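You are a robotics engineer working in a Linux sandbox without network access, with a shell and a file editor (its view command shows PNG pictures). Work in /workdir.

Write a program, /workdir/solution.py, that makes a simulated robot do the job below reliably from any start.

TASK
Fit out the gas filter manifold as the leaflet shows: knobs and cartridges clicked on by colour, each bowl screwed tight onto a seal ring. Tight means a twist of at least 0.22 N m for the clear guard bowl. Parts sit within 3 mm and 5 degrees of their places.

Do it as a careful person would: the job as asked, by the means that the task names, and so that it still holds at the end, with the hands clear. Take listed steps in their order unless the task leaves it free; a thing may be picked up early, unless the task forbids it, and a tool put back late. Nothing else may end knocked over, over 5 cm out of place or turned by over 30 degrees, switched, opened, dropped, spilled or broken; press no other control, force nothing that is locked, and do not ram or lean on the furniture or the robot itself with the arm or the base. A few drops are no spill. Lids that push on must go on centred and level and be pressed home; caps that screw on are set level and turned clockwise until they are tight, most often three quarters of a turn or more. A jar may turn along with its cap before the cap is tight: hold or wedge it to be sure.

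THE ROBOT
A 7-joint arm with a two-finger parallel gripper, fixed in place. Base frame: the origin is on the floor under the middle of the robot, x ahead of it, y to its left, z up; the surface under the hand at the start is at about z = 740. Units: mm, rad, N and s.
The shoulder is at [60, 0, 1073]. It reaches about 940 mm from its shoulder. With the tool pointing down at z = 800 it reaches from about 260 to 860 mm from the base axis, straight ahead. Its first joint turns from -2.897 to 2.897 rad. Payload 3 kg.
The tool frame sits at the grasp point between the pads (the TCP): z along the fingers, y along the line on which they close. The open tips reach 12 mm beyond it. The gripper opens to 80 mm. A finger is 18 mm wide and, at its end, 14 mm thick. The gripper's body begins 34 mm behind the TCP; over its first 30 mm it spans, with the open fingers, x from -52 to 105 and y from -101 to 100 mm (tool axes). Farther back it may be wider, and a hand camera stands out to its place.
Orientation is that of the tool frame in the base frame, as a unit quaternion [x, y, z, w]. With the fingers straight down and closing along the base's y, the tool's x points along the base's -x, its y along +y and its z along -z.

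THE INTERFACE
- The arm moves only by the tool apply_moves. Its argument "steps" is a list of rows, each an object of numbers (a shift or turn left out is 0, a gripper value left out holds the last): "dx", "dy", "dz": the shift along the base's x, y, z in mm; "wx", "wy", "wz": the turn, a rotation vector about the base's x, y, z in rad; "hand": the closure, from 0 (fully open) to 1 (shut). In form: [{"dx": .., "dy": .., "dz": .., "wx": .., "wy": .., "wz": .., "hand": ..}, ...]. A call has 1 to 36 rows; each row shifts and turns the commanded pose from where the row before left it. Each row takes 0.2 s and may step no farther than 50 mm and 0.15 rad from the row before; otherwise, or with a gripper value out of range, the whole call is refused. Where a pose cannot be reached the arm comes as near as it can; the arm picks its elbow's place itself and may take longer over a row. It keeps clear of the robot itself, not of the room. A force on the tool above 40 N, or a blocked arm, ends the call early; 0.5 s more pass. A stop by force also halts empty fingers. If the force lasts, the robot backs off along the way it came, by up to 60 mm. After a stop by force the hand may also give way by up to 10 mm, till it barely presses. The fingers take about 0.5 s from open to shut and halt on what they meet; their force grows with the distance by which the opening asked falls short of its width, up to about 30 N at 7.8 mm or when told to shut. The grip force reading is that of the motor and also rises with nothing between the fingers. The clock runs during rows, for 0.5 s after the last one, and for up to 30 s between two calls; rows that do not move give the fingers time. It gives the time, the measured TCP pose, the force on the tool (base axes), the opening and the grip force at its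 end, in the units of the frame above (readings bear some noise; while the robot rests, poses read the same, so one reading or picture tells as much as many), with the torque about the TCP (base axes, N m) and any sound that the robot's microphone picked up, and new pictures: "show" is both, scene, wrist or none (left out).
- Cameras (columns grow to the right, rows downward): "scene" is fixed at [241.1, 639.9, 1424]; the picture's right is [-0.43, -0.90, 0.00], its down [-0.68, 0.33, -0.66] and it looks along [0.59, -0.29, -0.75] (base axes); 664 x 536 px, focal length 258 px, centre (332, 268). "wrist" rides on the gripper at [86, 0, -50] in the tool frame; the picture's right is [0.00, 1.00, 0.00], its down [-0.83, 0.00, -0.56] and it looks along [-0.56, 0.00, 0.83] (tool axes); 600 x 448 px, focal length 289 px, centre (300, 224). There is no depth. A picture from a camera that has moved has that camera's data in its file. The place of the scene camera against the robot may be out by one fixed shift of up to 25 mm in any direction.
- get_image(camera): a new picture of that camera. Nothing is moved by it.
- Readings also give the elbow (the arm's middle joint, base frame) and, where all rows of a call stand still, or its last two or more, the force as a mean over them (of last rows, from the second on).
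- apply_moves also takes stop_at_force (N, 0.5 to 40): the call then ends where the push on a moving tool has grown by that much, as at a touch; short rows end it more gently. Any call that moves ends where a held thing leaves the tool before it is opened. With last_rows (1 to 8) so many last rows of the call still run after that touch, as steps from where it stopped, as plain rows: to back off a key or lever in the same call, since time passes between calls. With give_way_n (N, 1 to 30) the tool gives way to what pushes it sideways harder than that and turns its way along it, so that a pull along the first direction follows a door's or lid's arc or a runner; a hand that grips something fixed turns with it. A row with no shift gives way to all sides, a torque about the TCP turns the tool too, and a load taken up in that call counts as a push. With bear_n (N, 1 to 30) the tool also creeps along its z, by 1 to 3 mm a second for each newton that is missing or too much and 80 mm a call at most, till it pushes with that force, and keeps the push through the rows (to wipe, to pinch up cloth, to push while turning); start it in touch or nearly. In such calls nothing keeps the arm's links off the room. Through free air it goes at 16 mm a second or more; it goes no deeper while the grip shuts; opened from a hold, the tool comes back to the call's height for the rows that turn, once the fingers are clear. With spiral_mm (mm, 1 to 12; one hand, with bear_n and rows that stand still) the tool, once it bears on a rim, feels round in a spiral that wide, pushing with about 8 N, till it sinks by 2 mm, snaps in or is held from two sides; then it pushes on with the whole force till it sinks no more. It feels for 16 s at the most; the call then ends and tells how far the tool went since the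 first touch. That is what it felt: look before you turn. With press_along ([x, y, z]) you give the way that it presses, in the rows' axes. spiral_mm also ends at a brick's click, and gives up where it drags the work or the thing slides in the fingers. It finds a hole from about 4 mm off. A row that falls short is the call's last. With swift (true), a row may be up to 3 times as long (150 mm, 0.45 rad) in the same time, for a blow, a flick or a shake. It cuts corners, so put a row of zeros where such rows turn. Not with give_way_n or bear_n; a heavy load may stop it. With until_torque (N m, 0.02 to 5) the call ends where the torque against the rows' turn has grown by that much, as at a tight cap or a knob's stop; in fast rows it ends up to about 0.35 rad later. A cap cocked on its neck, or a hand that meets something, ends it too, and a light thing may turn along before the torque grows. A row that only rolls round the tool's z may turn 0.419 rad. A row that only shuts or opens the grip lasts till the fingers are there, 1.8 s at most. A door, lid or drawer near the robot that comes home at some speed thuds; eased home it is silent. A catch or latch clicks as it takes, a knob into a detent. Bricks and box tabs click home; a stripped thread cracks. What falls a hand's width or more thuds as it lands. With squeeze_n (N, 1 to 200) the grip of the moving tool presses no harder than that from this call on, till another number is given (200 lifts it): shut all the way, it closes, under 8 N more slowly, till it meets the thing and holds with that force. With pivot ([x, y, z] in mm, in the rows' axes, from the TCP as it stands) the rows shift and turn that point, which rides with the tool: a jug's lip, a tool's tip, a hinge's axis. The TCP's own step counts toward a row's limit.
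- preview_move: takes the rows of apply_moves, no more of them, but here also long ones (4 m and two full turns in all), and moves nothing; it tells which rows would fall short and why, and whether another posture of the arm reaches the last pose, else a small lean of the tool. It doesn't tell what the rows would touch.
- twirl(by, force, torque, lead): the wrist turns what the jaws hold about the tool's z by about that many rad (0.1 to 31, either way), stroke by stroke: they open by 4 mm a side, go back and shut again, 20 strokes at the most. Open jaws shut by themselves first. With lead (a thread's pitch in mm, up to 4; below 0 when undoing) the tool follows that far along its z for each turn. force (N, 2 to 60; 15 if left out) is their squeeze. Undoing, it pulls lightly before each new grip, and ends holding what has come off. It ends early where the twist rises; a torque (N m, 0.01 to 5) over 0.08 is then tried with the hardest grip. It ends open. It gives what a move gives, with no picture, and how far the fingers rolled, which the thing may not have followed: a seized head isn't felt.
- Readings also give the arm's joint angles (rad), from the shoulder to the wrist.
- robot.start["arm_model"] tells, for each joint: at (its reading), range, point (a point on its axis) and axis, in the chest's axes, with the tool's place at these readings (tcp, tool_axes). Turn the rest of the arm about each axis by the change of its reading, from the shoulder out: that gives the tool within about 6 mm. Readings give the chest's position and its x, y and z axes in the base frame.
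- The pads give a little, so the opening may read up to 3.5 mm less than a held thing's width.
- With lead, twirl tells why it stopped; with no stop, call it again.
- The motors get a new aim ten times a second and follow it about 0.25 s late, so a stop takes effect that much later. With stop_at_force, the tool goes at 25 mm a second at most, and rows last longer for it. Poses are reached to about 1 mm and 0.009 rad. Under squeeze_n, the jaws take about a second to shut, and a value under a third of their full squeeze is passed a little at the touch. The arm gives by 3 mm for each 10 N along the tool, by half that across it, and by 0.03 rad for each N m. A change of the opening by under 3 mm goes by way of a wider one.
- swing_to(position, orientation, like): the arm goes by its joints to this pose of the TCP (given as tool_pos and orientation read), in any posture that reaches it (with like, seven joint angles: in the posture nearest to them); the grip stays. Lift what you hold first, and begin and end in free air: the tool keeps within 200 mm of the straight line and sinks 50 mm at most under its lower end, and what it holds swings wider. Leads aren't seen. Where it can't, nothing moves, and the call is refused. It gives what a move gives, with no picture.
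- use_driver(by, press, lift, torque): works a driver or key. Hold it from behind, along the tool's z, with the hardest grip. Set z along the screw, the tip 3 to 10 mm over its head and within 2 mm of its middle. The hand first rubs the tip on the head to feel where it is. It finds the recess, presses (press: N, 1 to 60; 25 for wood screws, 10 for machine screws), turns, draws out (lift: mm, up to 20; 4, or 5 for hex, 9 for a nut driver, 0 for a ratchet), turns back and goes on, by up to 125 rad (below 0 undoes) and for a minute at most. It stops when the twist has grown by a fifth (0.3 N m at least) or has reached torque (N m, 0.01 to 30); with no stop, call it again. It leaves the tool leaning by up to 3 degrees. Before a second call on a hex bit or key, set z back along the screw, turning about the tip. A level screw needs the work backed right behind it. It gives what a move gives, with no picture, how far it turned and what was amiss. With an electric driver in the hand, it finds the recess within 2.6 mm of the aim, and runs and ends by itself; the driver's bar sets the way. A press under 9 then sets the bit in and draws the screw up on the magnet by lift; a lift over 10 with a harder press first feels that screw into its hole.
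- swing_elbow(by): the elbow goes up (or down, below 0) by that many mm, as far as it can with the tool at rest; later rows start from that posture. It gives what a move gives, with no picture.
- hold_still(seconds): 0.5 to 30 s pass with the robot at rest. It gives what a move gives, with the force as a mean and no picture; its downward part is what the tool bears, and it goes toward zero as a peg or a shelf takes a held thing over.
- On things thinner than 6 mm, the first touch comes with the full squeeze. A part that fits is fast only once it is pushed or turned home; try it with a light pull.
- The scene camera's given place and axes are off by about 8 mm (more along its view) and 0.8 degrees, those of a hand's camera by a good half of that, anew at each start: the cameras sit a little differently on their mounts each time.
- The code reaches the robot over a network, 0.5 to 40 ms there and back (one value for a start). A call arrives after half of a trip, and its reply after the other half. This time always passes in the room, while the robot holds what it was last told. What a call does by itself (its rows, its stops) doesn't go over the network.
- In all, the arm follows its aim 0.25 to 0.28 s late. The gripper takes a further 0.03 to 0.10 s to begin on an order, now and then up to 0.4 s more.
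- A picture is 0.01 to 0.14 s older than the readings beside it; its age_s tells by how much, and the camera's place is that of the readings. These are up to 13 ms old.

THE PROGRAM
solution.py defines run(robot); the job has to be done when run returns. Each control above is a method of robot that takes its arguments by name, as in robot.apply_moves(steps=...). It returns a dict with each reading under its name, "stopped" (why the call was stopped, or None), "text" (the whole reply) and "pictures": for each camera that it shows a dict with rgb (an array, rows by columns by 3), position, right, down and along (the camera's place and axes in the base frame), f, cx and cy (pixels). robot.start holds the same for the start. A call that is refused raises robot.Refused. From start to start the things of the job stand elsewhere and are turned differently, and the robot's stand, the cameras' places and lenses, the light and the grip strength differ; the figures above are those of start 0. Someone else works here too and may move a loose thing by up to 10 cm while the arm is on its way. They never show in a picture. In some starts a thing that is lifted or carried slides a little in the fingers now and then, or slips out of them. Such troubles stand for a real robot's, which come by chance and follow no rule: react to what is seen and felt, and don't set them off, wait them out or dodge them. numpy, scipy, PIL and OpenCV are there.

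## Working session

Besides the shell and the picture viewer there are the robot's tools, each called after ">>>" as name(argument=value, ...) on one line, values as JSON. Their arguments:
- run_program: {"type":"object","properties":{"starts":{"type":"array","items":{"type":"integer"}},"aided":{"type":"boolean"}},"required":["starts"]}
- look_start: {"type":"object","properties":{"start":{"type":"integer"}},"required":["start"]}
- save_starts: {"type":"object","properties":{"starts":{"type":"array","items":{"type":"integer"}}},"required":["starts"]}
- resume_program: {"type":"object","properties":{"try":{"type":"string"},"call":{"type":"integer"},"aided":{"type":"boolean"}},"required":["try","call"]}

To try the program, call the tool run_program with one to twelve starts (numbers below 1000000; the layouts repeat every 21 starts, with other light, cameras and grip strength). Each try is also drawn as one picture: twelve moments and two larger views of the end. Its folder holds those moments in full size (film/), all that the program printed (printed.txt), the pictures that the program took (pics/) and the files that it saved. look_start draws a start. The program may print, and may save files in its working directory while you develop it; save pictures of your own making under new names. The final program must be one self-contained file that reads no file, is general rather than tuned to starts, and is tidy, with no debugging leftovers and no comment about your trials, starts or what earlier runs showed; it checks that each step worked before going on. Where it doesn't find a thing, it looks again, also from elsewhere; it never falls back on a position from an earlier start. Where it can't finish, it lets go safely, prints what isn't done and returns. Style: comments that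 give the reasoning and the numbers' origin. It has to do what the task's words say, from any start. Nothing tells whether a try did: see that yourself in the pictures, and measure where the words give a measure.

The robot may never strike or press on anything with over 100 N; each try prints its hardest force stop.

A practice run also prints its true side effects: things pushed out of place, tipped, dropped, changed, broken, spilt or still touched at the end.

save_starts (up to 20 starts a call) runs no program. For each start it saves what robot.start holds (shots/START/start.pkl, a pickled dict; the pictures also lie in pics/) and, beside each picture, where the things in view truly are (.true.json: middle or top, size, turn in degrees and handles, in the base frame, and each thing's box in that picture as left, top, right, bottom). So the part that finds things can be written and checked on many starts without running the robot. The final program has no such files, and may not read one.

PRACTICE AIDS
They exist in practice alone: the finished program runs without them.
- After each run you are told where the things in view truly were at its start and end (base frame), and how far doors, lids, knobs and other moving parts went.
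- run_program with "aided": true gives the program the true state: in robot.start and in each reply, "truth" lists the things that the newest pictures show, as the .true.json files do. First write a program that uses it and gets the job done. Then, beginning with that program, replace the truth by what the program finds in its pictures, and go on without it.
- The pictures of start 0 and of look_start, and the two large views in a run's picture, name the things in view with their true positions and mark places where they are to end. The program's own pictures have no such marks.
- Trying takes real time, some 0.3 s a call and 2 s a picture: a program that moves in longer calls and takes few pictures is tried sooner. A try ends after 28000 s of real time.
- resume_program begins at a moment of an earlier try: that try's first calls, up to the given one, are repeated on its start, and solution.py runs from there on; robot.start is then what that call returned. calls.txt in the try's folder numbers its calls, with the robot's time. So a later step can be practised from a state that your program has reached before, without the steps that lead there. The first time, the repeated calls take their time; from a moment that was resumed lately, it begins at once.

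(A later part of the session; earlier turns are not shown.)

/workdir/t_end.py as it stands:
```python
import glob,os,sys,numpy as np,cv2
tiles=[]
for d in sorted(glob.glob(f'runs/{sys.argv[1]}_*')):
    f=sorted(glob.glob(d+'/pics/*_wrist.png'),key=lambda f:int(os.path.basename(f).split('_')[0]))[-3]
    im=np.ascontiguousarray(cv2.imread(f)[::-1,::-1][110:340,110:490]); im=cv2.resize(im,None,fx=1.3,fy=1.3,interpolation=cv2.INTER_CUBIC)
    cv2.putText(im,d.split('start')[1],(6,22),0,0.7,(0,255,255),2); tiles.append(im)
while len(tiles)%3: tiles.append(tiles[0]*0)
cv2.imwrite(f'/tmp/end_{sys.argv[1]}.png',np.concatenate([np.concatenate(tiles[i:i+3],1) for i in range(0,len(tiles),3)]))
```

View /tmp/end_043.png

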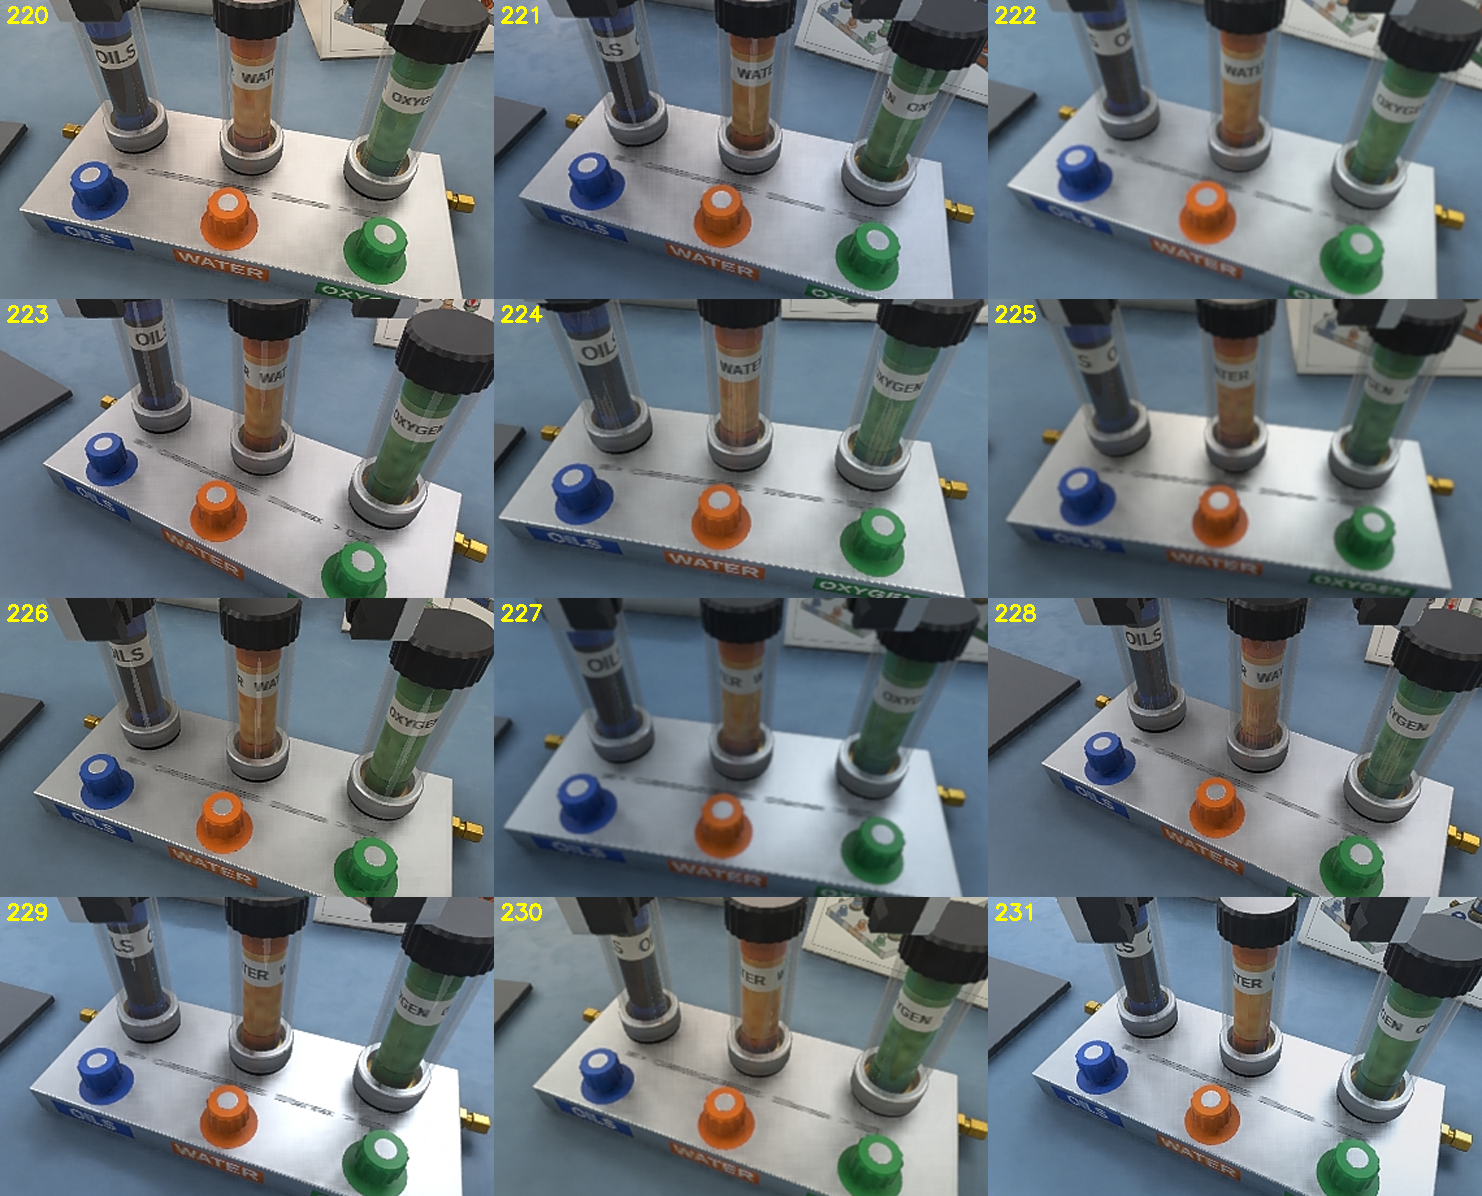

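>>> run_program(starts=[232,233,234,235,236,237,238,239,240])

```text
start 232: the program ran to its end; ended at 946 s after 442 calls; force stops 0; side effects: none; picture: runs/044_start232/film.png
truly, at the start (base frame, mm): black seal ring middle [470.0, 592.0, 760.0], turned -93.0 degrees; black seal ring middle [466.0, 518.0, 760.0], turned -93.0 degrees; black seal ring middle [462.0, 444.0, 760.0], turned -93.0 degrees; blue valve knob middle [482.0, -100.0, 758.0], turned -90.0 degrees; blue oil cartridge middle [528.0, -75.0, 797.0], turned 35.0 degrees; clear guard bowl middle [545.0, 571.0, 809.0], turned 23.0 degrees; orange valve knob middle [478.0, 4.0, 758.0], turned 25.0 degrees; orange water cartridge middle [528.0, -246.0, 787.0], turned 114.0 degrees; clear guard bowl middle [635.0, 466.0, 799.0], turned 5.0 degrees; green valve knob middle [440.0, -156.0, 758.0], turned -173.0 degrees; green oxygen cartridge middle [665.0, -58.0, 787.0], turned -44.0 degrees; clear guard bowl middle [545.0, 440.0, 809.0], turned -93.0 degrees; cartridge board middle [520.0, -100.0, 749.0], turned -90.0 degrees; filter manifold middle [560.0, 210.0, 764.0], turned -90.0 degrees
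truly, at the end (base frame, mm): blue valve knob middle [525.0, 298.0, 781.0], turned -31.0 degrees; blue oil cartridge middle [587.0, 298.0, 826.0], turned 80.0 degrees; clear guard bowl middle [586.0, 297.0, 829.0], turned -4.0 degrees; orange valve knob middle [525.0, 210.0, 781.0], turned 84.0 degrees; orange water cartridge middle [586.0, 209.0, 826.0], turned 159.0 degrees; clear guard bowl middle [586.0, 209.0, 829.0], turned -9.0 degrees; green valve knob middle [524.0, 122.0, 781.0], turned -143.0 degrees; green oxygen cartridge middle [585.0, 122.0, 826.0], turned -29.0 degrees; clear guard bowl middle [585.0, 121.0, 829.0], turned -150.0 degrees; filter manifold middle [561.0, 210.0, 764.0], turned -91.0 degrees; cartridge board middle [520.0, -100.0, 749.0], turned -90.0 degrees; gas filter leaflet middle [910.0, 14.0, 873.0], turned -79.0 degrees; bowl board middle [504.0, 516.0, 751.0], turned -93.0 degrees
Done: all knobs, rings, cartridges and bowls are fitted.

start 233: the program ran to its end; ended at 1021 s after 473 calls; force stops 0; side effects: none; picture: runs/044_start233/film.png
truly, at the start (base frame, mm): black seal ring middle [482.0, 544.0, 760.0], turned -90.0 degrees; black seal ring middle [482.0, 470.0, 760.0], turned -90.0 degrees; black seal ring middle [482.0, 396.0, 760.0], turned -90.0 degrees; blue valve knob middle [440.0, -143.0, 758.0], turned 92.0 degrees; blue oil cartridge middle [644.0, -194.0, 787.0], turned -88.0 degrees; clear guard bowl middle [631.0, 533.0, 799.0], turned 157.0 degrees; orange valve knob middle [433.0, -88.0, 758.0], turned -143.0 degrees; orange water cartridge middle [635.0, -240.0, 787.0], turned -116.0 degrees; clear guard bowl middle [655.0, 434.0, 799.0], turned -24.0 degrees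; green valve knob middle [504.0, -320.0, 748.0], turned 167.0 degrees; green oxygen cartridge middle [641.0, -85.0, 787.0], turned -102.0 degrees; clear guard bowl middle [566.0, 396.0, 809.0], turned -90.0 degrees; filter manifold middle [560.0, 160.0, 764.0], turned -90.0 degrees; cartridge board middle [465.0, -141.0, 749.0], turned -98.0 degrees; gas filter leaflet middle [855.0, -77.0, 873.0], turned -88.0 degrees
truly, at the end (base frame, mm): blue valve knob middle [524.0, 250.0, 781.0], turned 136.0 degrees; blue oil cartridge middle [585.0, 249.0, 826.0], turned 17.0 degrees; clear guard bowl middle [585.0, 249.0, 829.0], turned 148.0 degrees; orange valve knob middle [523.0, 162.0, 781.0], turned -69.0 degrees; orange water cartridge middle [584.0, 161.0, 826.0], turned -72.0 degrees; clear guard bowl middle [584.0, 161.0, 829.0], turned -100.0 degrees; green valve knob middle [522.0, 74.0, 781.0], turned -106.0 degrees; green oxygen cartridge middle [583.0, 73.0, 826.0], turned -73.0 degrees; clear guard bowl middle [583.0, 73.0, 829.0], turned -146.0 degrees; filter manifold middle [559.0, 162.0, 764.0], turned -91.0 degrees; cartridge board middle [465.0, -141.0, 749.0], turned -98.0 degrees; gas filter leaflet middle [855.0, -77.0, 873.0], turned -88.0 degrees; bowl board middle [520.0, 470.0, 751.0], turned -90.0 degrees
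Trying again: the green knob was not where it had been.
Done: all knobs, rings, cartridges and bowls are fitted.

start 234: the program ran to its end; ended at 1216 s after 599 calls; force stops 0; side effects: none; picture: runs/044_start234/film.png
truly, at the start (base frame, mm): black seal ring middle [482.0, 544.0, 760.0], turned -90.0 degrees; black seal ring middle [482.0, 470.0, 760.0], turned -90.0 degrees; black seal ring middle [482.0, 396.0, 760.0], turned -90.0 degrees; blue valve knob middle [486.0, -128.0, 758.0], turned 77.0 degrees; blue oil cartridge middle [628.0, -112.0, 787.0], turned 97.0 degrees; clear guard bowl middle [658.0, 547.0, 799.0], turned -5.0 degrees; orange valve knob middle [425.0, -88.0, 754.0], turned 155.0 degrees; orange water cartridge middle [545.0, -182.0, 797.0], turned -73.0 degrees; clear guard bowl middle [683.0, 490.0, 761.0], turned -88.0 degrees; green valve knob middle [518.0, -291.0, 748.0], turned 167.0 degrees; green oxygen cartridge middle [569.0, -49.0, 797.0], turned 160.0 degrees; clear guard bowl middle [602.0, 408.0, 809.0], turned -94.0 degrees; cartridge board middle [520.0, -150.0, 749.0], turned -90.0 degrees; filter manifold middle [560.0, 160.0, 764.0], turned -90.0 degrees
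truly, at the end (base frame, mm): blue valve knob middle [525.0, 248.0, 781.0], turned 167.0 degrees; blue oil cartridge middle [586.0, 248.0, 826.0], turned 141.0 degrees; clear guard bowl middle [584.0, 159.0, 829.0], turned 18.0 degrees; orange valve knob middle [523.0, 160.0, 781.0], turned -145.0 degrees; orange water cartridge middle [584.0, 159.0, 826.0], turned -44.0 degrees; clear guard bowl middle [586.0, 247.0, 829.0], turned 85.0 degrees; green valve knob middle [522.0, 72.0, 781.0], turned 46.0 degrees; green oxygen cartridge middle [583.0, 72.0, 826.0], turned 173.0 degrees; clear guard bowl middle [583.0, 71.0, 829.0], turned -141.0 degrees; filter manifold middle [559.0, 160.0, 764.0], turned -91.0 degrees; cartridge board middle [520.0, -150.0, 749.0], turned -90.0 degrees; gas filter leaflet middle [868.0, -66.0, 873.0], turned -100.0 degrees; bowl board middle [520.0, 470.0, 751.0], turned -90.0 degrees
Trying again: the blue knob is not in the fingers.
Done: all knobs, rings, cartridges and bowls are fitted.

start 235: the program ran to its end; ended at 1357 s after 703 calls; force stops 0; side effects: none; picture: runs/044_start235/film.png
truly, at the start (base frame, mm): black seal ring middle [756.0, 28.0, 760.0], turned -130.0 degrees; black seal ring middle [708.0, -28.0, 760.0], turned -130.0 degrees; black seal ring middle [660.0, -85.0, 760.0], turned -130.0 degrees; blue valve knob middle [279.0, -499.0, 758.0], turned -119.0 degrees; blue oil cartridge middle [404.0, -611.0, 753.0], turned 46.0 degrees; clear guard bowl middle [924.0, -99.0, 762.0], turned 47.0 degrees; orange valve knob middle [281.0, -410.0, 758.0], turned 131.0 degrees; orange water cartridge middle [227.0, -629.0, 787.0], turned -10.0 degrees; clear guard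 bowl middle [772.0, -104.0, 809.0], turned -158.0 degrees; green valve knob middle [148.0, -508.0, 748.0], turned 148.0 degrees; green oxygen cartridge middle [354.0, -482.0, 797.0], turned 153.0 degrees; clear guard bowl middle [709.0, -156.0, 809.0], turned 140.0 degrees; cartridge board middle [297.0, -509.0, 749.0], turned -135.0 degrees
truly, at the end (base frame, mm): blue valve knob middle [580.0, -231.0, 781.0], turned 1.0 degrees; blue oil cartridge middle [624.0, -275.0, 826.0], turned 174.0 degrees; clear guard bowl middle [623.0, -275.0, 829.0], turned -146.0 degrees; orange valve knob middle [518.0, -293.0, 781.0], turned 161.0 degrees; orange water cartridge middle [561.0, -337.0, 826.0], turned 31.0 degrees; clear guard bowl middle [561.0, -336.0, 829.0], turned -175.0 degrees; green valve knob middle [455.0, -355.0, 781.0], turned 133.0 degrees; green oxygen cartridge middle [499.0, -399.0, 826.0], turned 168.0 degrees; clear guard bowl middle [498.0, -398.0, 829.0], turned 99.0 degrees; filter manifold middle [543.0, -319.0, 764.0], turned -135.0 degrees; cartridge board middle [297.0, -509.0, 749.0], turned -135.0 degrees; gas filter leaflet middle [608.0, -711.0, 873.0], turned -124.0 degrees; bowl board middle [737.0, -53.0, 751.0], turned -130.0 degrees
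Trying again: the arm was stopped on its way (stopped in row 16: the held thing left the tool; the commanded pose is now the measured one).
Trying again: the orange cartridge is not in the fingers.
Trying again: the blue cartridge was not where it had been.
Done: all knobs, rings, cartridges and bowls are fitted.

start 236: the program ran to its end; ended at 1443 s after 768 calls; force stops 0; side effects: none; picture: runs/044_start236/film.png
truly, at the start (base frame, mm): blue valve knob middle [488.0, 213.0, 758.0], turned -23.0 degrees; blue oil cartridge middle [641.0, 341.0, 787.0], turned -107.0 degrees; clear guard bowl middle [-12.0, 812.0, 761.0], turned -129.0 degrees; orange valve knob middle [429.0, 225.0, 748.0], turned 114.0 degrees; orange water cartridge middle [698.0, 310.0, 787.0], turned 11.0 degrees; clear guard bowl middle [179.0, 825.0, 799.0], turned 105.0 degrees; green valve knob middle [651.0, 123.0, 748.0], turned 132.0 degrees; green oxygen cartridge middle [582.0, 414.0, 753.0], turned 133.0 degrees; clear guard bowl middle [234.0, 747.0, 799.0], turned -108.0 degrees; filter manifold middle [354.0, 509.0, 764.0], turned -45.0 degrees; cartridge board middle [526.0, 267.0, 749.0], turned -50.0 degrees
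truly, at the end (base frame, mm): blue valve knob middle [265.0, 546.0, 781.0], turned 21.0 degrees; blue oil cartridge middle [309.0, 589.0, 826.0], turned -48.0 degrees; clear guard bowl middle [308.0, 589.0, 829.0], turned 179.0 degrees; orange valve knob middle [327.0, 484.0, 781.0], turned 133.0 degrees; orange water cartridge middle [371.0, 527.0, 826.0], turned 40.0 degrees; clear guard bowl middle [371.0, 527.0, 829.0], turned 113.0 degrees; green valve knob middle [389.0, 422.0, 781.0], turned 177.0 degrees; green oxygen cartridge middle [433.0, 465.0, 826.0], turned 123.0 degrees; clear guard bowl middle [433.0, 464.0, 829.0], turned -163.0 degrees; filter manifold middle [353.0, 509.0, 764.0], turned -45.0 degrees; cartridge board middle [526.0, 267.0, 749.0], turned -50.0 degrees; gas filter leaflet middle [701.0, 596.0, 873.0], turned -56.0 degrees; bowl board middle [100.0, 671.0, 751.0], turned -44.0 degrees
truly, parts that move: white sample mailer front wall turns from 90 (shut) to 0 (open) degrees: 0 at the start, 0 to 0 on the way, 0 at the end; white sample mailer right front ear turns from 90 (shut) to 0 (open) degrees: -0 at the start, -0 to -0 on the way, -0 at the end; white sample mailer left front ear turns from 90 (shut) to 0 (open) degrees: -0 at the start, -0 to -0 on the way, -0 at the end; white sample mailer right outer wall turns from 90 (shut) to 0 (open) degrees: -0 at the start, -0 to -0 on the way, -0 at the end
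Trying again: the arm was stopped on its way (stopped in row 18: the held thing left the tool; the commanded pose is now the measured one).
Trying again: the ring is not in the fingers.
Trying again: the arm was stopped on its way (stopped in row 23: the held thing left the tool; the commanded pose is now the measured one).
Trying again: the green cartridge is not in the fingers.
Trying again: the arm was stopped on its way (stopped in row 13: the held thing left the tool; the commanded pose is now the measured one).
Trying again: the bowl is not in the fingers.
Trying again: the arm was stopped on its way (stopped in row 3: the held thing left the tool; the commanded pose is now the measured one).
Trying again: the bowl is not in the fingers.
Done: all knobs, rings, cartridges and bowls are fitted.

start 237: the program ran to its end; ended at 1216 s after 619 calls; force stops 0; side effects: none; picture: runs/044_start237/film.png
truly, at the start (base frame, mm): blue valve knob middle [532.0, -50.0, 758.0], turned -90.0 degrees; blue oil cartridge middle [610.0, -32.0, 797.0], turned -59.0 degrees; clear guard bowl middle [689.0, 607.0, 799.0], turned 149.0 degrees; orange valve knob middle [465.0, 28.0, 752.0], turned -89.0 degrees; orange water cartridge middle [600.0, -220.0, 787.0], turned -59.0 degrees; clear guard bowl middle [604.0, 578.0, 809.0], turned -86.0 degrees; green valve knob middle [564.0, -118.0, 758.0], turned 83.0 degrees; green oxygen cartridge middle [682.0, -2.0, 787.0], turned 43.0 degrees; clear guard bowl middle [683.0, 476.0, 799.0], turned -131.0 degrees; cartridge board middle [570.0, -50.0, 749.0], turned -90.0 degrees; filter manifold middle [610.0, 260.0, 764.0], turned -90.0 degrees
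truly, at the end (base frame, mm): blue valve knob middle [574.0, 348.0, 781.0], turned 62.0 degrees; blue oil cartridge middle [635.0, 348.0, 826.0], turned -29.0 degrees; clear guard bowl middle [635.0, 348.0, 829.0], turned 73.0 degrees; orange valve knob middle [574.0, 260.0, 781.0], turned 115.0 degrees; orange water cartridge middle [635.0, 260.0, 826.0], turned -10.0 degrees; clear guard bowl middle [635.0, 260.0, 829.0], turned -109.0 degrees; green valve knob middle [573.0, 172.0, 781.0], turned 173.0 degrees; green oxygen cartridge middle [634.0, 171.0, 826.0], turned 57.0 degrees; clear guard bowl middle [634.0, 172.0, 829.0], turned -176.0 degrees; filter manifold middle [610.0, 260.0, 764.0], turned -90.0 degrees; cartridge board middle [570.0, -50.0, 749.0], turned -90.0 degrees; gas filter leaflet middle [960.0, 56.0, 873.0], turned -93.0 degrees; bowl board middle [558.0, 574.0, 751.0], turned -86.0 degrees
Trying again: the orange knob is the other way round.
Trying again: the arm was stopped on its way (stopped in row 4: the held thing left the tool; the commanded pose is now the measured one).
Trying again: the orange cartridge is not in the fingers.
Trying again: the arm was stopped on its way (stopped in row 18: the held thing left the tool; the commanded pose is now the measured one).
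Trying again: the bowl is not in the fingers.
Done: all knobs, rings, cartridges and bowls are fitted.

start 238: the program ran to its end; ended at 1013 s after 470 calls; force stops 0; side effects: none; picture: runs/044_start238/film.png
truly, at the start (base frame, mm): blue valve knob middle [446.0, -91.0, 748.0], turned 105.0 degrees; blue oil cartridge middle [603.0, -73.0, 797.0], turned 134.0 degrees; clear guard bowl middle [697.0, 638.0, 799.0], turned -115.0 degrees; orange valve knob middle [476.0, -25.0, 754.0], turned -162.0 degrees; orange water cartridge middle [616.0, -206.0, 797.0], turned -33.0 degrees; clear guard bowl middle [694.0, 568.0, 799.0], turned 99.0 degrees; green valve knob middle [462.0, -202.0, 748.0], turned 67.0 degrees; green oxygen cartridge middle [603.0, 3.0, 797.0], turned -66.0 degrees; clear guard bowl middle [670.0, 437.0, 799.0], turned -173.0 degrees; cartridge board middle [570.0, -100.0, 749.0], turned -90.0 degrees
truly, at the end (base frame, mm): blue valve knob middle [574.0, 298.0, 781.0], turned 149.0 degrees; blue oil cartridge middle [635.0, 298.0, 826.0], turned 178.0 degrees; clear guard bowl middle [635.0, 298.0, 829.0], turned 96.0 degrees; orange valve knob middle [573.0, 210.0, 781.0], turned -63.0 degrees; orange water cartridge middle [634.0, 210.0, 825.0], turned -3.0 degrees; clear guard bowl middle [634.0, 210.0, 829.0], turned 117.0 degrees; green valve knob middle [572.0, 122.0, 781.0], turned 141.0 degrees; green oxygen cartridge middle [633.0, 122.0, 826.0], turned -51.0 degrees; clear guard bowl middle [633.0, 122.0, 829.0], turned 146.0 degrees; filter manifold middle [609.0, 210.0, 764.0], turned -91.0 degrees; gas filter leaflet middle [887.0, 18.0, 873.0], turned -89.0 degrees; cartridge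 board middle [570.0, -100.0, 749.0], turned -90.0 degrees; bowl board middle [560.0, 501.0, 751.0], turned -94.0 degrees
Done: all knobs, rings, cartridges and bowls are fitted.

start 239: the program ran to its end; ended at 1287 s after 654 calls; force stops 0; side effects: none; picture: runs/044_start239/film.png
truly, at the start (base frame, mm): black seal ring middle [45.0, 707.0, 760.0], turned -47.0 degrees; black seal ring middle [95.0, 653.0, 760.0], turned -47.0 degrees; black seal ring middle [146.0, 600.0, 760.0], turned -47.0 degrees; blue valve knob middle [530.0, 238.0, 758.0], turned 73.0 degrees; blue oil cartridge middle [621.0, 280.0, 797.0], turned 149.0 degrees; clear guard bowl middle [90.0, 783.0, 809.0], turned 43.0 degrees; orange valve knob middle [403.0, 267.0, 753.0], turned 151.0 degrees; orange water cartridge middle [691.0, 275.0, 787.0], turned -105.0 degrees; clear guard bowl middle [191.0, 795.0, 799.0], turned 145.0 degrees; green valve knob middle [595.0, 140.0, 748.0], turned -149.0 degrees; green oxygen cartridge middle [522.0, 474.0, 753.0], turned -39.0 degrees; clear guard bowl middle [194.0, 653.0, 809.0], turned 27.0 degrees; bowl board middle [123.0, 680.0, 751.0], turned -47.0 degrees; filter manifold middle [354.0, 509.0, 764.0], turned -45.0 degrees
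truly, at the end (base frame, mm): blue valve knob middle [264.0, 545.0, 781.0], turned 116.0 degrees; blue oil cartridge middle [308.0, 589.0, 826.0], turned -167.0 degrees; clear guard bowl middle [370.0, 526.0, 829.0], turned 21.0 degrees; orange valve knob middle [326.0, 483.0, 781.0], turned -164.0 degrees; orange water cartridge middle [370.0, 526.0, 826.0], turned -76.0 degrees; clear guard bowl middle [308.0, 588.0, 829.0], turned 150.0 degrees; green valve knob middle [388.0, 421.0, 781.0], turned -44.0 degrees; green oxygen cartridge middle [432.0, 464.0, 826.0], turned 2.0 degrees; clear guard bowl middle [432.0, 464.0, 829.0], turned 3.0 degrees; filter manifold middle [352.0, 508.0, 764.0], turned -45.0 degrees; cartridge board middle [544.0, 262.0, 749.0], turned -45.0 degrees; gas filter leaflet middle [720.0, 548.0, 873.0], turned -45.0 degrees; bowl board middle [123.0, 680.0, 751.0], turned -47.0 degrees
Trying again: the orange knob does not sit right.
Done: all knobs, rings, cartridges and bowls are fitted.

start 240: the program ran to its end; ended at 1064 s after 520 calls; force stops 0; side effects: none; picture: runs/044_start240/film.png
truly, at the start (base frame, mm): black seal ring middle [531.0, 603.0, 760.0], turned -90.0 degrees; black seal ring middle [531.0, 529.0, 760.0], turned -90.0 degrees; black seal ring middle [531.0, 455.0, 760.0], turned -90.0 degrees; blue valve knob middle [490.0, -122.0, 758.0], turned -92.0 degrees; blue oil cartridge middle [640.0, -98.0, 797.0], turned -3.0 degrees; clear guard bowl middle [675.0, 666.0, 799.0], turned 47.0 degrees; orange valve knob middle [474.0, -24.0, 753.0], turned 49.0 degrees; orange water cartridge middle [625.0, -234.0, 787.0], turned 137.0 degrees; clear guard bowl middle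 [685.0, 511.0, 799.0], turned 79.0 degrees; green valve knob middle [571.0, -236.0, 748.0], turned -66.0 degrees; green oxygen cartridge middle [648.0, -45.0, 797.0], turned -79.0 degrees; clear guard bowl middle [618.0, 487.0, 809.0], turned -96.0 degrees; cartridge board middle [570.0, -100.0, 749.0], turned -90.0 degrees; filter manifold middle [610.0, 210.0, 764.0], turned -90.0 degrees
truly, at the end (base frame, mm): blue valve knob middle [574.0, 300.0, 781.0], turned -48.0 degrees; blue oil cartridge middle [636.0, 299.0, 826.0], turned 86.0 degrees; clear guard bowl middle [635.0, 299.0, 829.0], turned -94.0 degrees; orange valve knob middle [574.0, 212.0, 781.0], turned 137.0 degrees; orange water cartridge middle [636.0, 212.0, 826.0], turned 167.0 degrees; clear guard bowl middle [635.0, 211.0, 829.0], turned -13.0 degrees; green valve knob middle [574.0, 124.0, 781.0], turned 69.0 degrees; green oxygen cartridge middle [635.0, 123.0, 826.0], turned -64.0 degrees; clear guard bowl middle [635.0, 123.0, 829.0], turned -151.0 degrees; filter manifold middle [610.0, 211.0, 764.0], turned -90.0 degrees; cartridge board middle [570.0, -100.0, 749.0], turned -90.0 degrees; gas filter leaflet middle [905.0, -19.0, 873.0], turned -79.0 degrees; bowl board middle [569.0, 529.0, 751.0], turned -90.0 degrees
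Trying again: the arm was stopped on its way (stopped in row 24: the held thing left the tool; the commanded pose is now the measured one).
Trying again: the bowl is not in the fingers.
Done: all knobs, rings, cartridges and bowls are fitted.
```

```bash
cd /workdir; python3 t_end.py 044; cmp solution.py v/solution_043.py && echo same; for d in runs/043_* runs/044_*; do echo $d drops=$(grep -c "left the tool" $d/printed.txt) notin=$(grep -c "not in the fingers" $d/printed.txt) moved=$(grep -c "was not where" $d/printed.txt) other=$(grep -v "left the tool\|not in the fingers\|was not where\|^Done" $d/printed.txt | wc -l); done; ls runs/044_start239/pics | grep png | sort -n | tr '\n' ' ' | sed 's/_wrist.png//g'; head -150 runs/044_start239/calls.txt | tail -130 | awk '{printf "%s ", $0; if (NR%5==0) print ""}' | cut -c1-260
```

```text
same
runs/043_start220 drops=0 notin=0 moved=1 other=0
runs/043_start221 drops=0 notin=0 moved=0 other=1
runs/043_start222 drops=1 notin=1 moved=0 other=0
runs/043_start223 drops=0 notin=0 moved=0 other=0
runs/043_start224 drops=0 notin=0 moved=0 other=0
runs/043_start225 drops=0 notin=0 moved=0 other=0
runs/043_start226 drops=0 notin=0 moved=1 other=0
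runs/043_start227 drops=1 notin=1 moved=1 other=0
runs/043_start228 drops=0 notin=0 moved=0 other=0
runs/043_start229 drops=0 notin=0 moved=1 other=0
runs/043_start230 drops=0 notin=0 moved=0 other=0
runs/043_start231 drops=0 notin=0 moved=0 other=0
runs/044_start232 drops=0 notin=0 moved=0 other=0
runs/044_start233 drops=0 notin=0 moved=1 other=0
runs/044_start234 drops=0 notin=1 moved=0 other=0
runs/044_start235 drops=1 notin=1 moved=1 other=0
runs/044_start236 drops=4 notin=4 moved=0 other=0
runs/044_start237 drops=2 notin=2 moved=0 other=1
runs/044_start238 drops=0 notin=0 moved=0 other=0
runs/044_start239 drops=0 notin=0 moved=0 other=1
runs/044_start240 drops=1 notin=1 moved=0 other=0
000_scene.png 000 002 005 009 012 020 023 028 032 035 039 042 046 049 053 057 061 064 068 073 076 080 083 087 091 094 098 103 106 118 120 130 133 144 146 164 166 177 180 200 203 216 219 230 233 236 239 243 246 249 252 256 259 262 265 270 273 285 287 295 298 308 310 320 323 326 329 334 336 348 350 369 371 382 385 404 407 421 423 438 441 444 447 451 454 465 468 483 486 495 498 508 511 514 517 521 524 536 538 546 548 556 560 573 576 579 582 586 589 603 606 629 631 641 644 660 663 670 673 686 702 705 708 711 21 21.4 s preview_move 22 22.1 s apply_moves 23 24.3 s apply_moves 24 25.0 s apply_moves 25 25.1 s preview_move 
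26 27.4 s apply_moves 27 28.2 s apply_moves 28 28.3 s preview_move 29 29.6 s apply_moves 30 30.4 s apply_moves 
31 30.5 s preview_move 32 32.8 s apply_moves 33 33.6 s apply_moves 34 33.7 s preview_move 35 37.6 s apply_moves 
36 38.3 s apply_moves 37 38.4 s preview_move 38 40.8 s apply_moves 39 41.5 s apply_moves 40 41.6 s preview_move 
41 43.0 s apply_moves 42 43.7 s apply_moves 43 43.8 s preview_move 44 46.2 s apply_moves 45 46.9 s apply_moves 
46 58.8 s preview_move 47 61.4 s apply_moves 48 62.1 s apply_moves 49 62.2 s preview_move 50 65.0 s apply_moves 
51 65.7 s apply_moves 52 65.8 s preview_move 53 67.3 s apply_moves 54 68.1 s apply_moves 55 68.2 s preview_move 
56 71.0 s apply_moves 57 71.7 s apply_moves 58 74.4 s preview_move 59 75.2 s apply_moves 60 76.5 s apply_moves 
61 77.2 s apply_moves 62 77.3 s preview_move 63 79.8 s apply_moves 64 80.6 s apply_moves 65 80.7 s preview_move 
66 82.0 s apply_moves 67 82.8 s apply_moves 68 82.9 s preview_move 69 85.2 s apply_moves 70 86.0 s apply_moves 
71 87.3 s preview_move 72 89.3 s apply_moves 73 90.0 s apply_moves 74 90.1 s preview_move 75 92.9 s apply_moves 
76 93.6 s apply_moves 77 93.7 s preview_move 78 95.4 s apply_moves 79 96.1 s apply_moves 80 96.2 s preview_move 
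81 99.0 s apply_moves 82 99.7 s apply_moves 83 101.5 s preview_move 84 104.1 s apply_moves 85 105.5 s apply_moves 
86 106.3 s apply_moves 87 111.5 s apply_moves 88 112.2 s apply_moves 89 115.2 s apply_moves 90 116.2 s apply_moves 
91 118.3 s apply_moves 92 119.9 s preview_move 93 121.0 s apply_moves 94 128.0 s apply_moves 95 128.9 s apply_moves 
96 130.6 s swing_to 97 131.6 s apply_moves 98 132.3 s apply_moves 99 133.8 s apply_moves 100 134.5 s apply_moves 
101 138.0 s apply_moves 102 139.0 s apply_moves 103 140.7 s apply_moves 104 141.2 s preview_move 105 142.3 s apply_moves 
106 145.9 s apply_moves 107 146.6 s apply_moves 108 147.4 s apply_moves 109 148.3 s apply_moves 110 153.3 s apply_moves 
111 154.0 s apply_moves 112 155.0 s apply_moves 113 155.9 s apply_moves 114 158.9 s apply_moves 115 159.8 s apply_moves 
116 161.9 s apply_moves 117 162.3 s preview_move 118 163.2 s apply_moves 119 167.6 s apply_moves 120 168.3 s apply_moves 
121 169.9 s apply_moves 122 170.6 s apply_moves 123 172.1 s apply_moves 124 173.0 s apply_moves 125 173.9 s apply_moves 
126 174.9 s apply_moves 127 178.8 s apply_moves 128 183.4 s apply_moves 129 184.5 s apply_moves 130 186.8 s apply_moves 
131 187.8 s apply_moves 132 189.7 s apply_moves 133 190.3 s preview_move 134 191.3 s apply_moves 135 193.6 s apply_moves 
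136 194.3 s apply_moves 137 195.1 s apply_moves 138 199.8 s apply_moves 139 200.6 s apply_moves 140 203.6 s apply_moves 
141 204.5 s apply_moves 142 205.4 s apply_moves 143 206.4 s apply_moves 144 208.5 s apply_moves 145 209.0 s preview_move 
146 209.9 s apply_moves 147 216.8 s apply_moves 148 217.6 s apply_moves 149 218.6 s apply_moves 150 220.1 s apply_moves 
```

View /tmp/end_044.png

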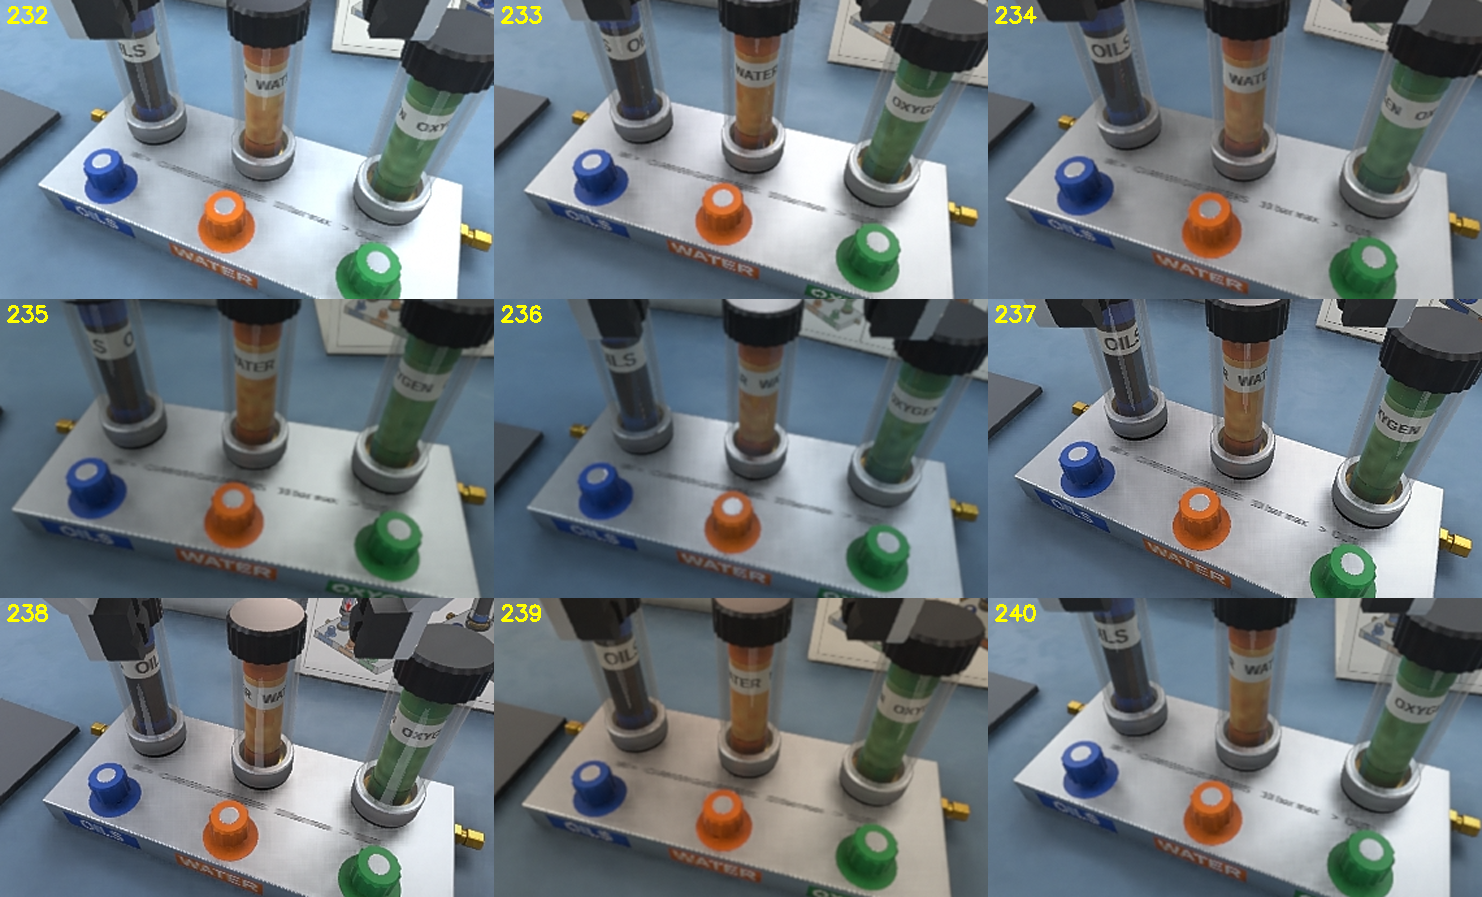

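```bash
cd /workdir; cat > /tmp/m.py <<'E'
import glob,os,sys,numpy as np,cv2
def sheet(d,sel,out,crop,f,cols):
    fs=sorted(glob.glob(d+'/pics/*_wrist.png'),key=lambda f:int(os.path.basename(f).split('_')[0])); T=[]
    for p in sel(fs):
        im=np.ascontiguousarray(cv2.imread(p)[::-1,::-1][crop]); im=cv2.resize(im,None,fx=f,fy=f,interpolation=cv2.INTER_AREA)
        cv2.putText(im,os.path.basename(p)[:3],(6,22),0,0.7,(0,255,255),2); T.append(im)
    while len(T)%cols: T.append(T[0]*0)
    cv2.imwrite(out,np.concatenate([np.concatenate(T[i:i+cols],1) for i in range(0,len(T),cols)]))
n=lambda f:int(os.path.basename(f).split('_')[0])
sheet('runs/044_start239',lambda fs:[f for f in fs if 230<=n(f)<=265],'/tmp/a.png',np.s_[90:370,110:490],1,4)
sheet('runs/044_start234',lambda fs:[f for f in fs if 55<=n(f)<=200][:30],'/tmp/b.png',np.s_[20:300,150:450],0.8,6)
E
python3 /tmp/m.py
```

```text
(no output)
```

View /tmp/a.png

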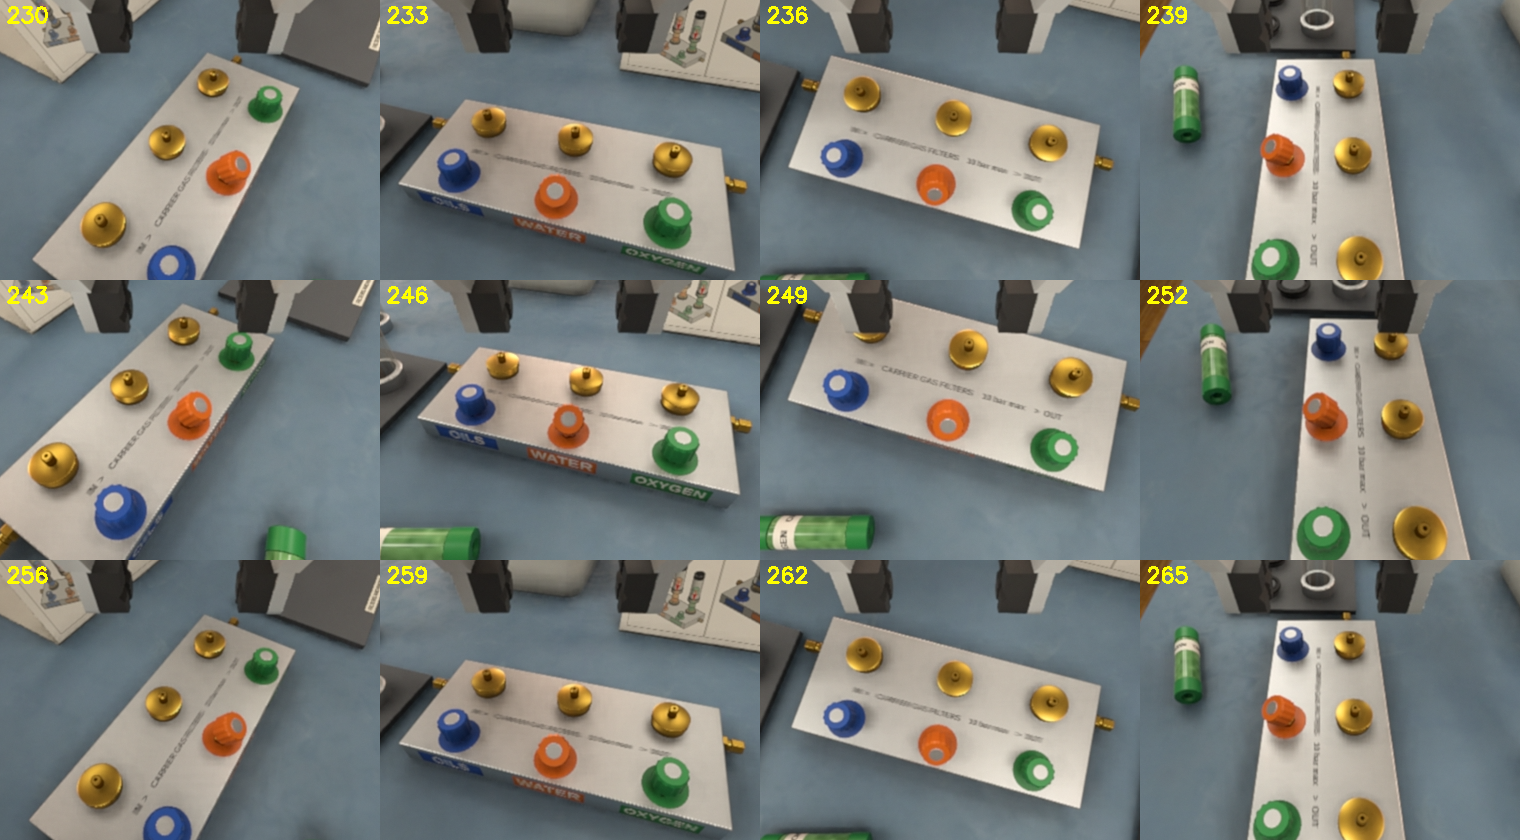

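View /tmp/b.png

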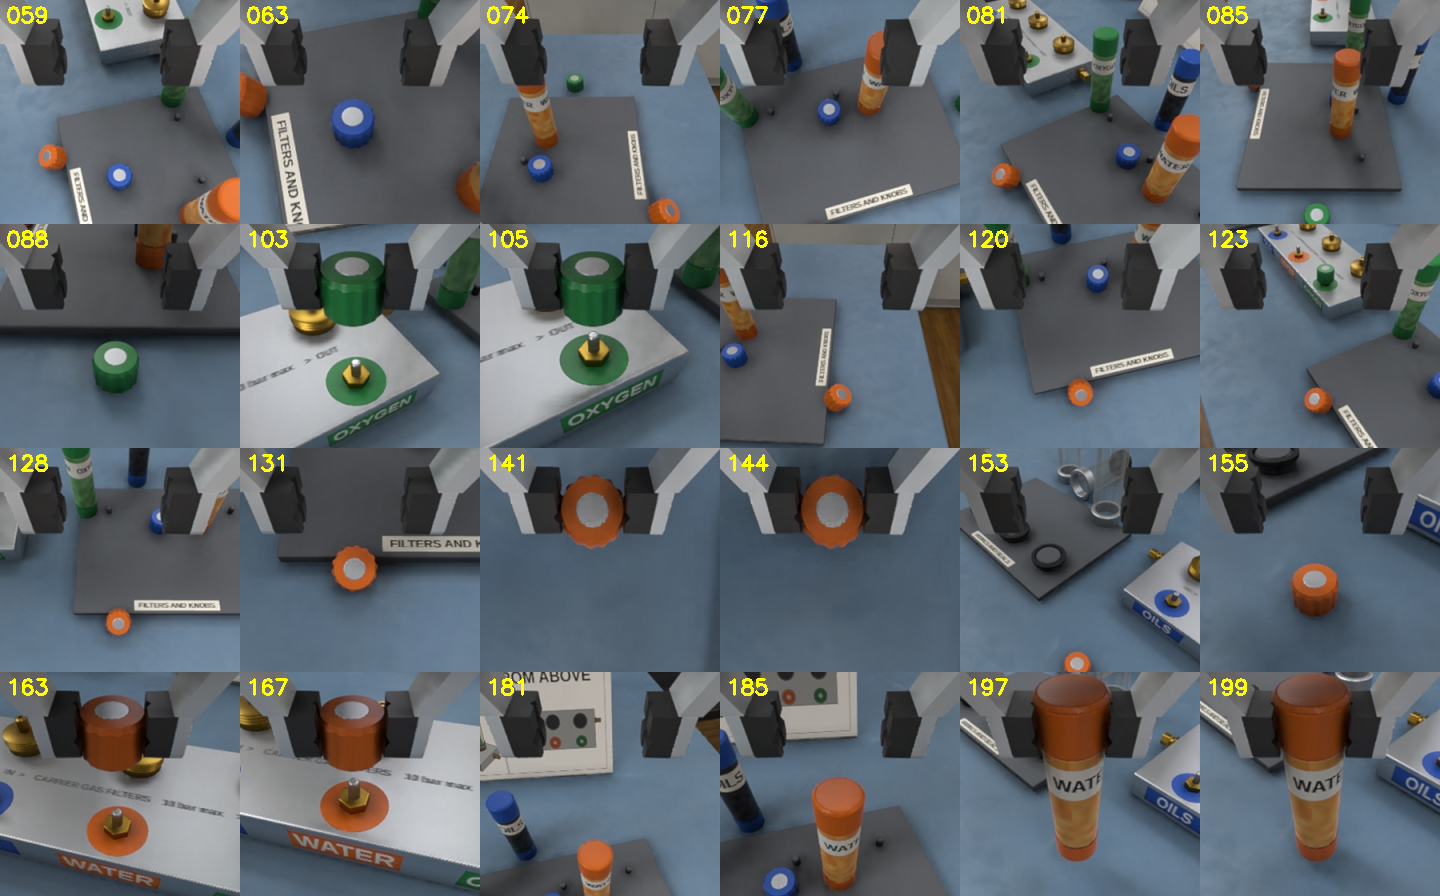

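```bash
cd /workdir; cmp solution.py runs/043_start220/solution.py && cmp solution.py runs/044_start240/solution.py && echo "solution.py is the file that was tried"; grep -n -i "truth\|pickle\|open(\|start [0-9]\|debug" solution.py; grep -n "^import\|^from" solution.py
```

```text
solution.py is the file that was tried
10:import cv2
11:import numpy as np
12:from scipy import ndimage
13:from scipy.linalg import block_diag
14:from scipy.spatial.transform import Rotation
```

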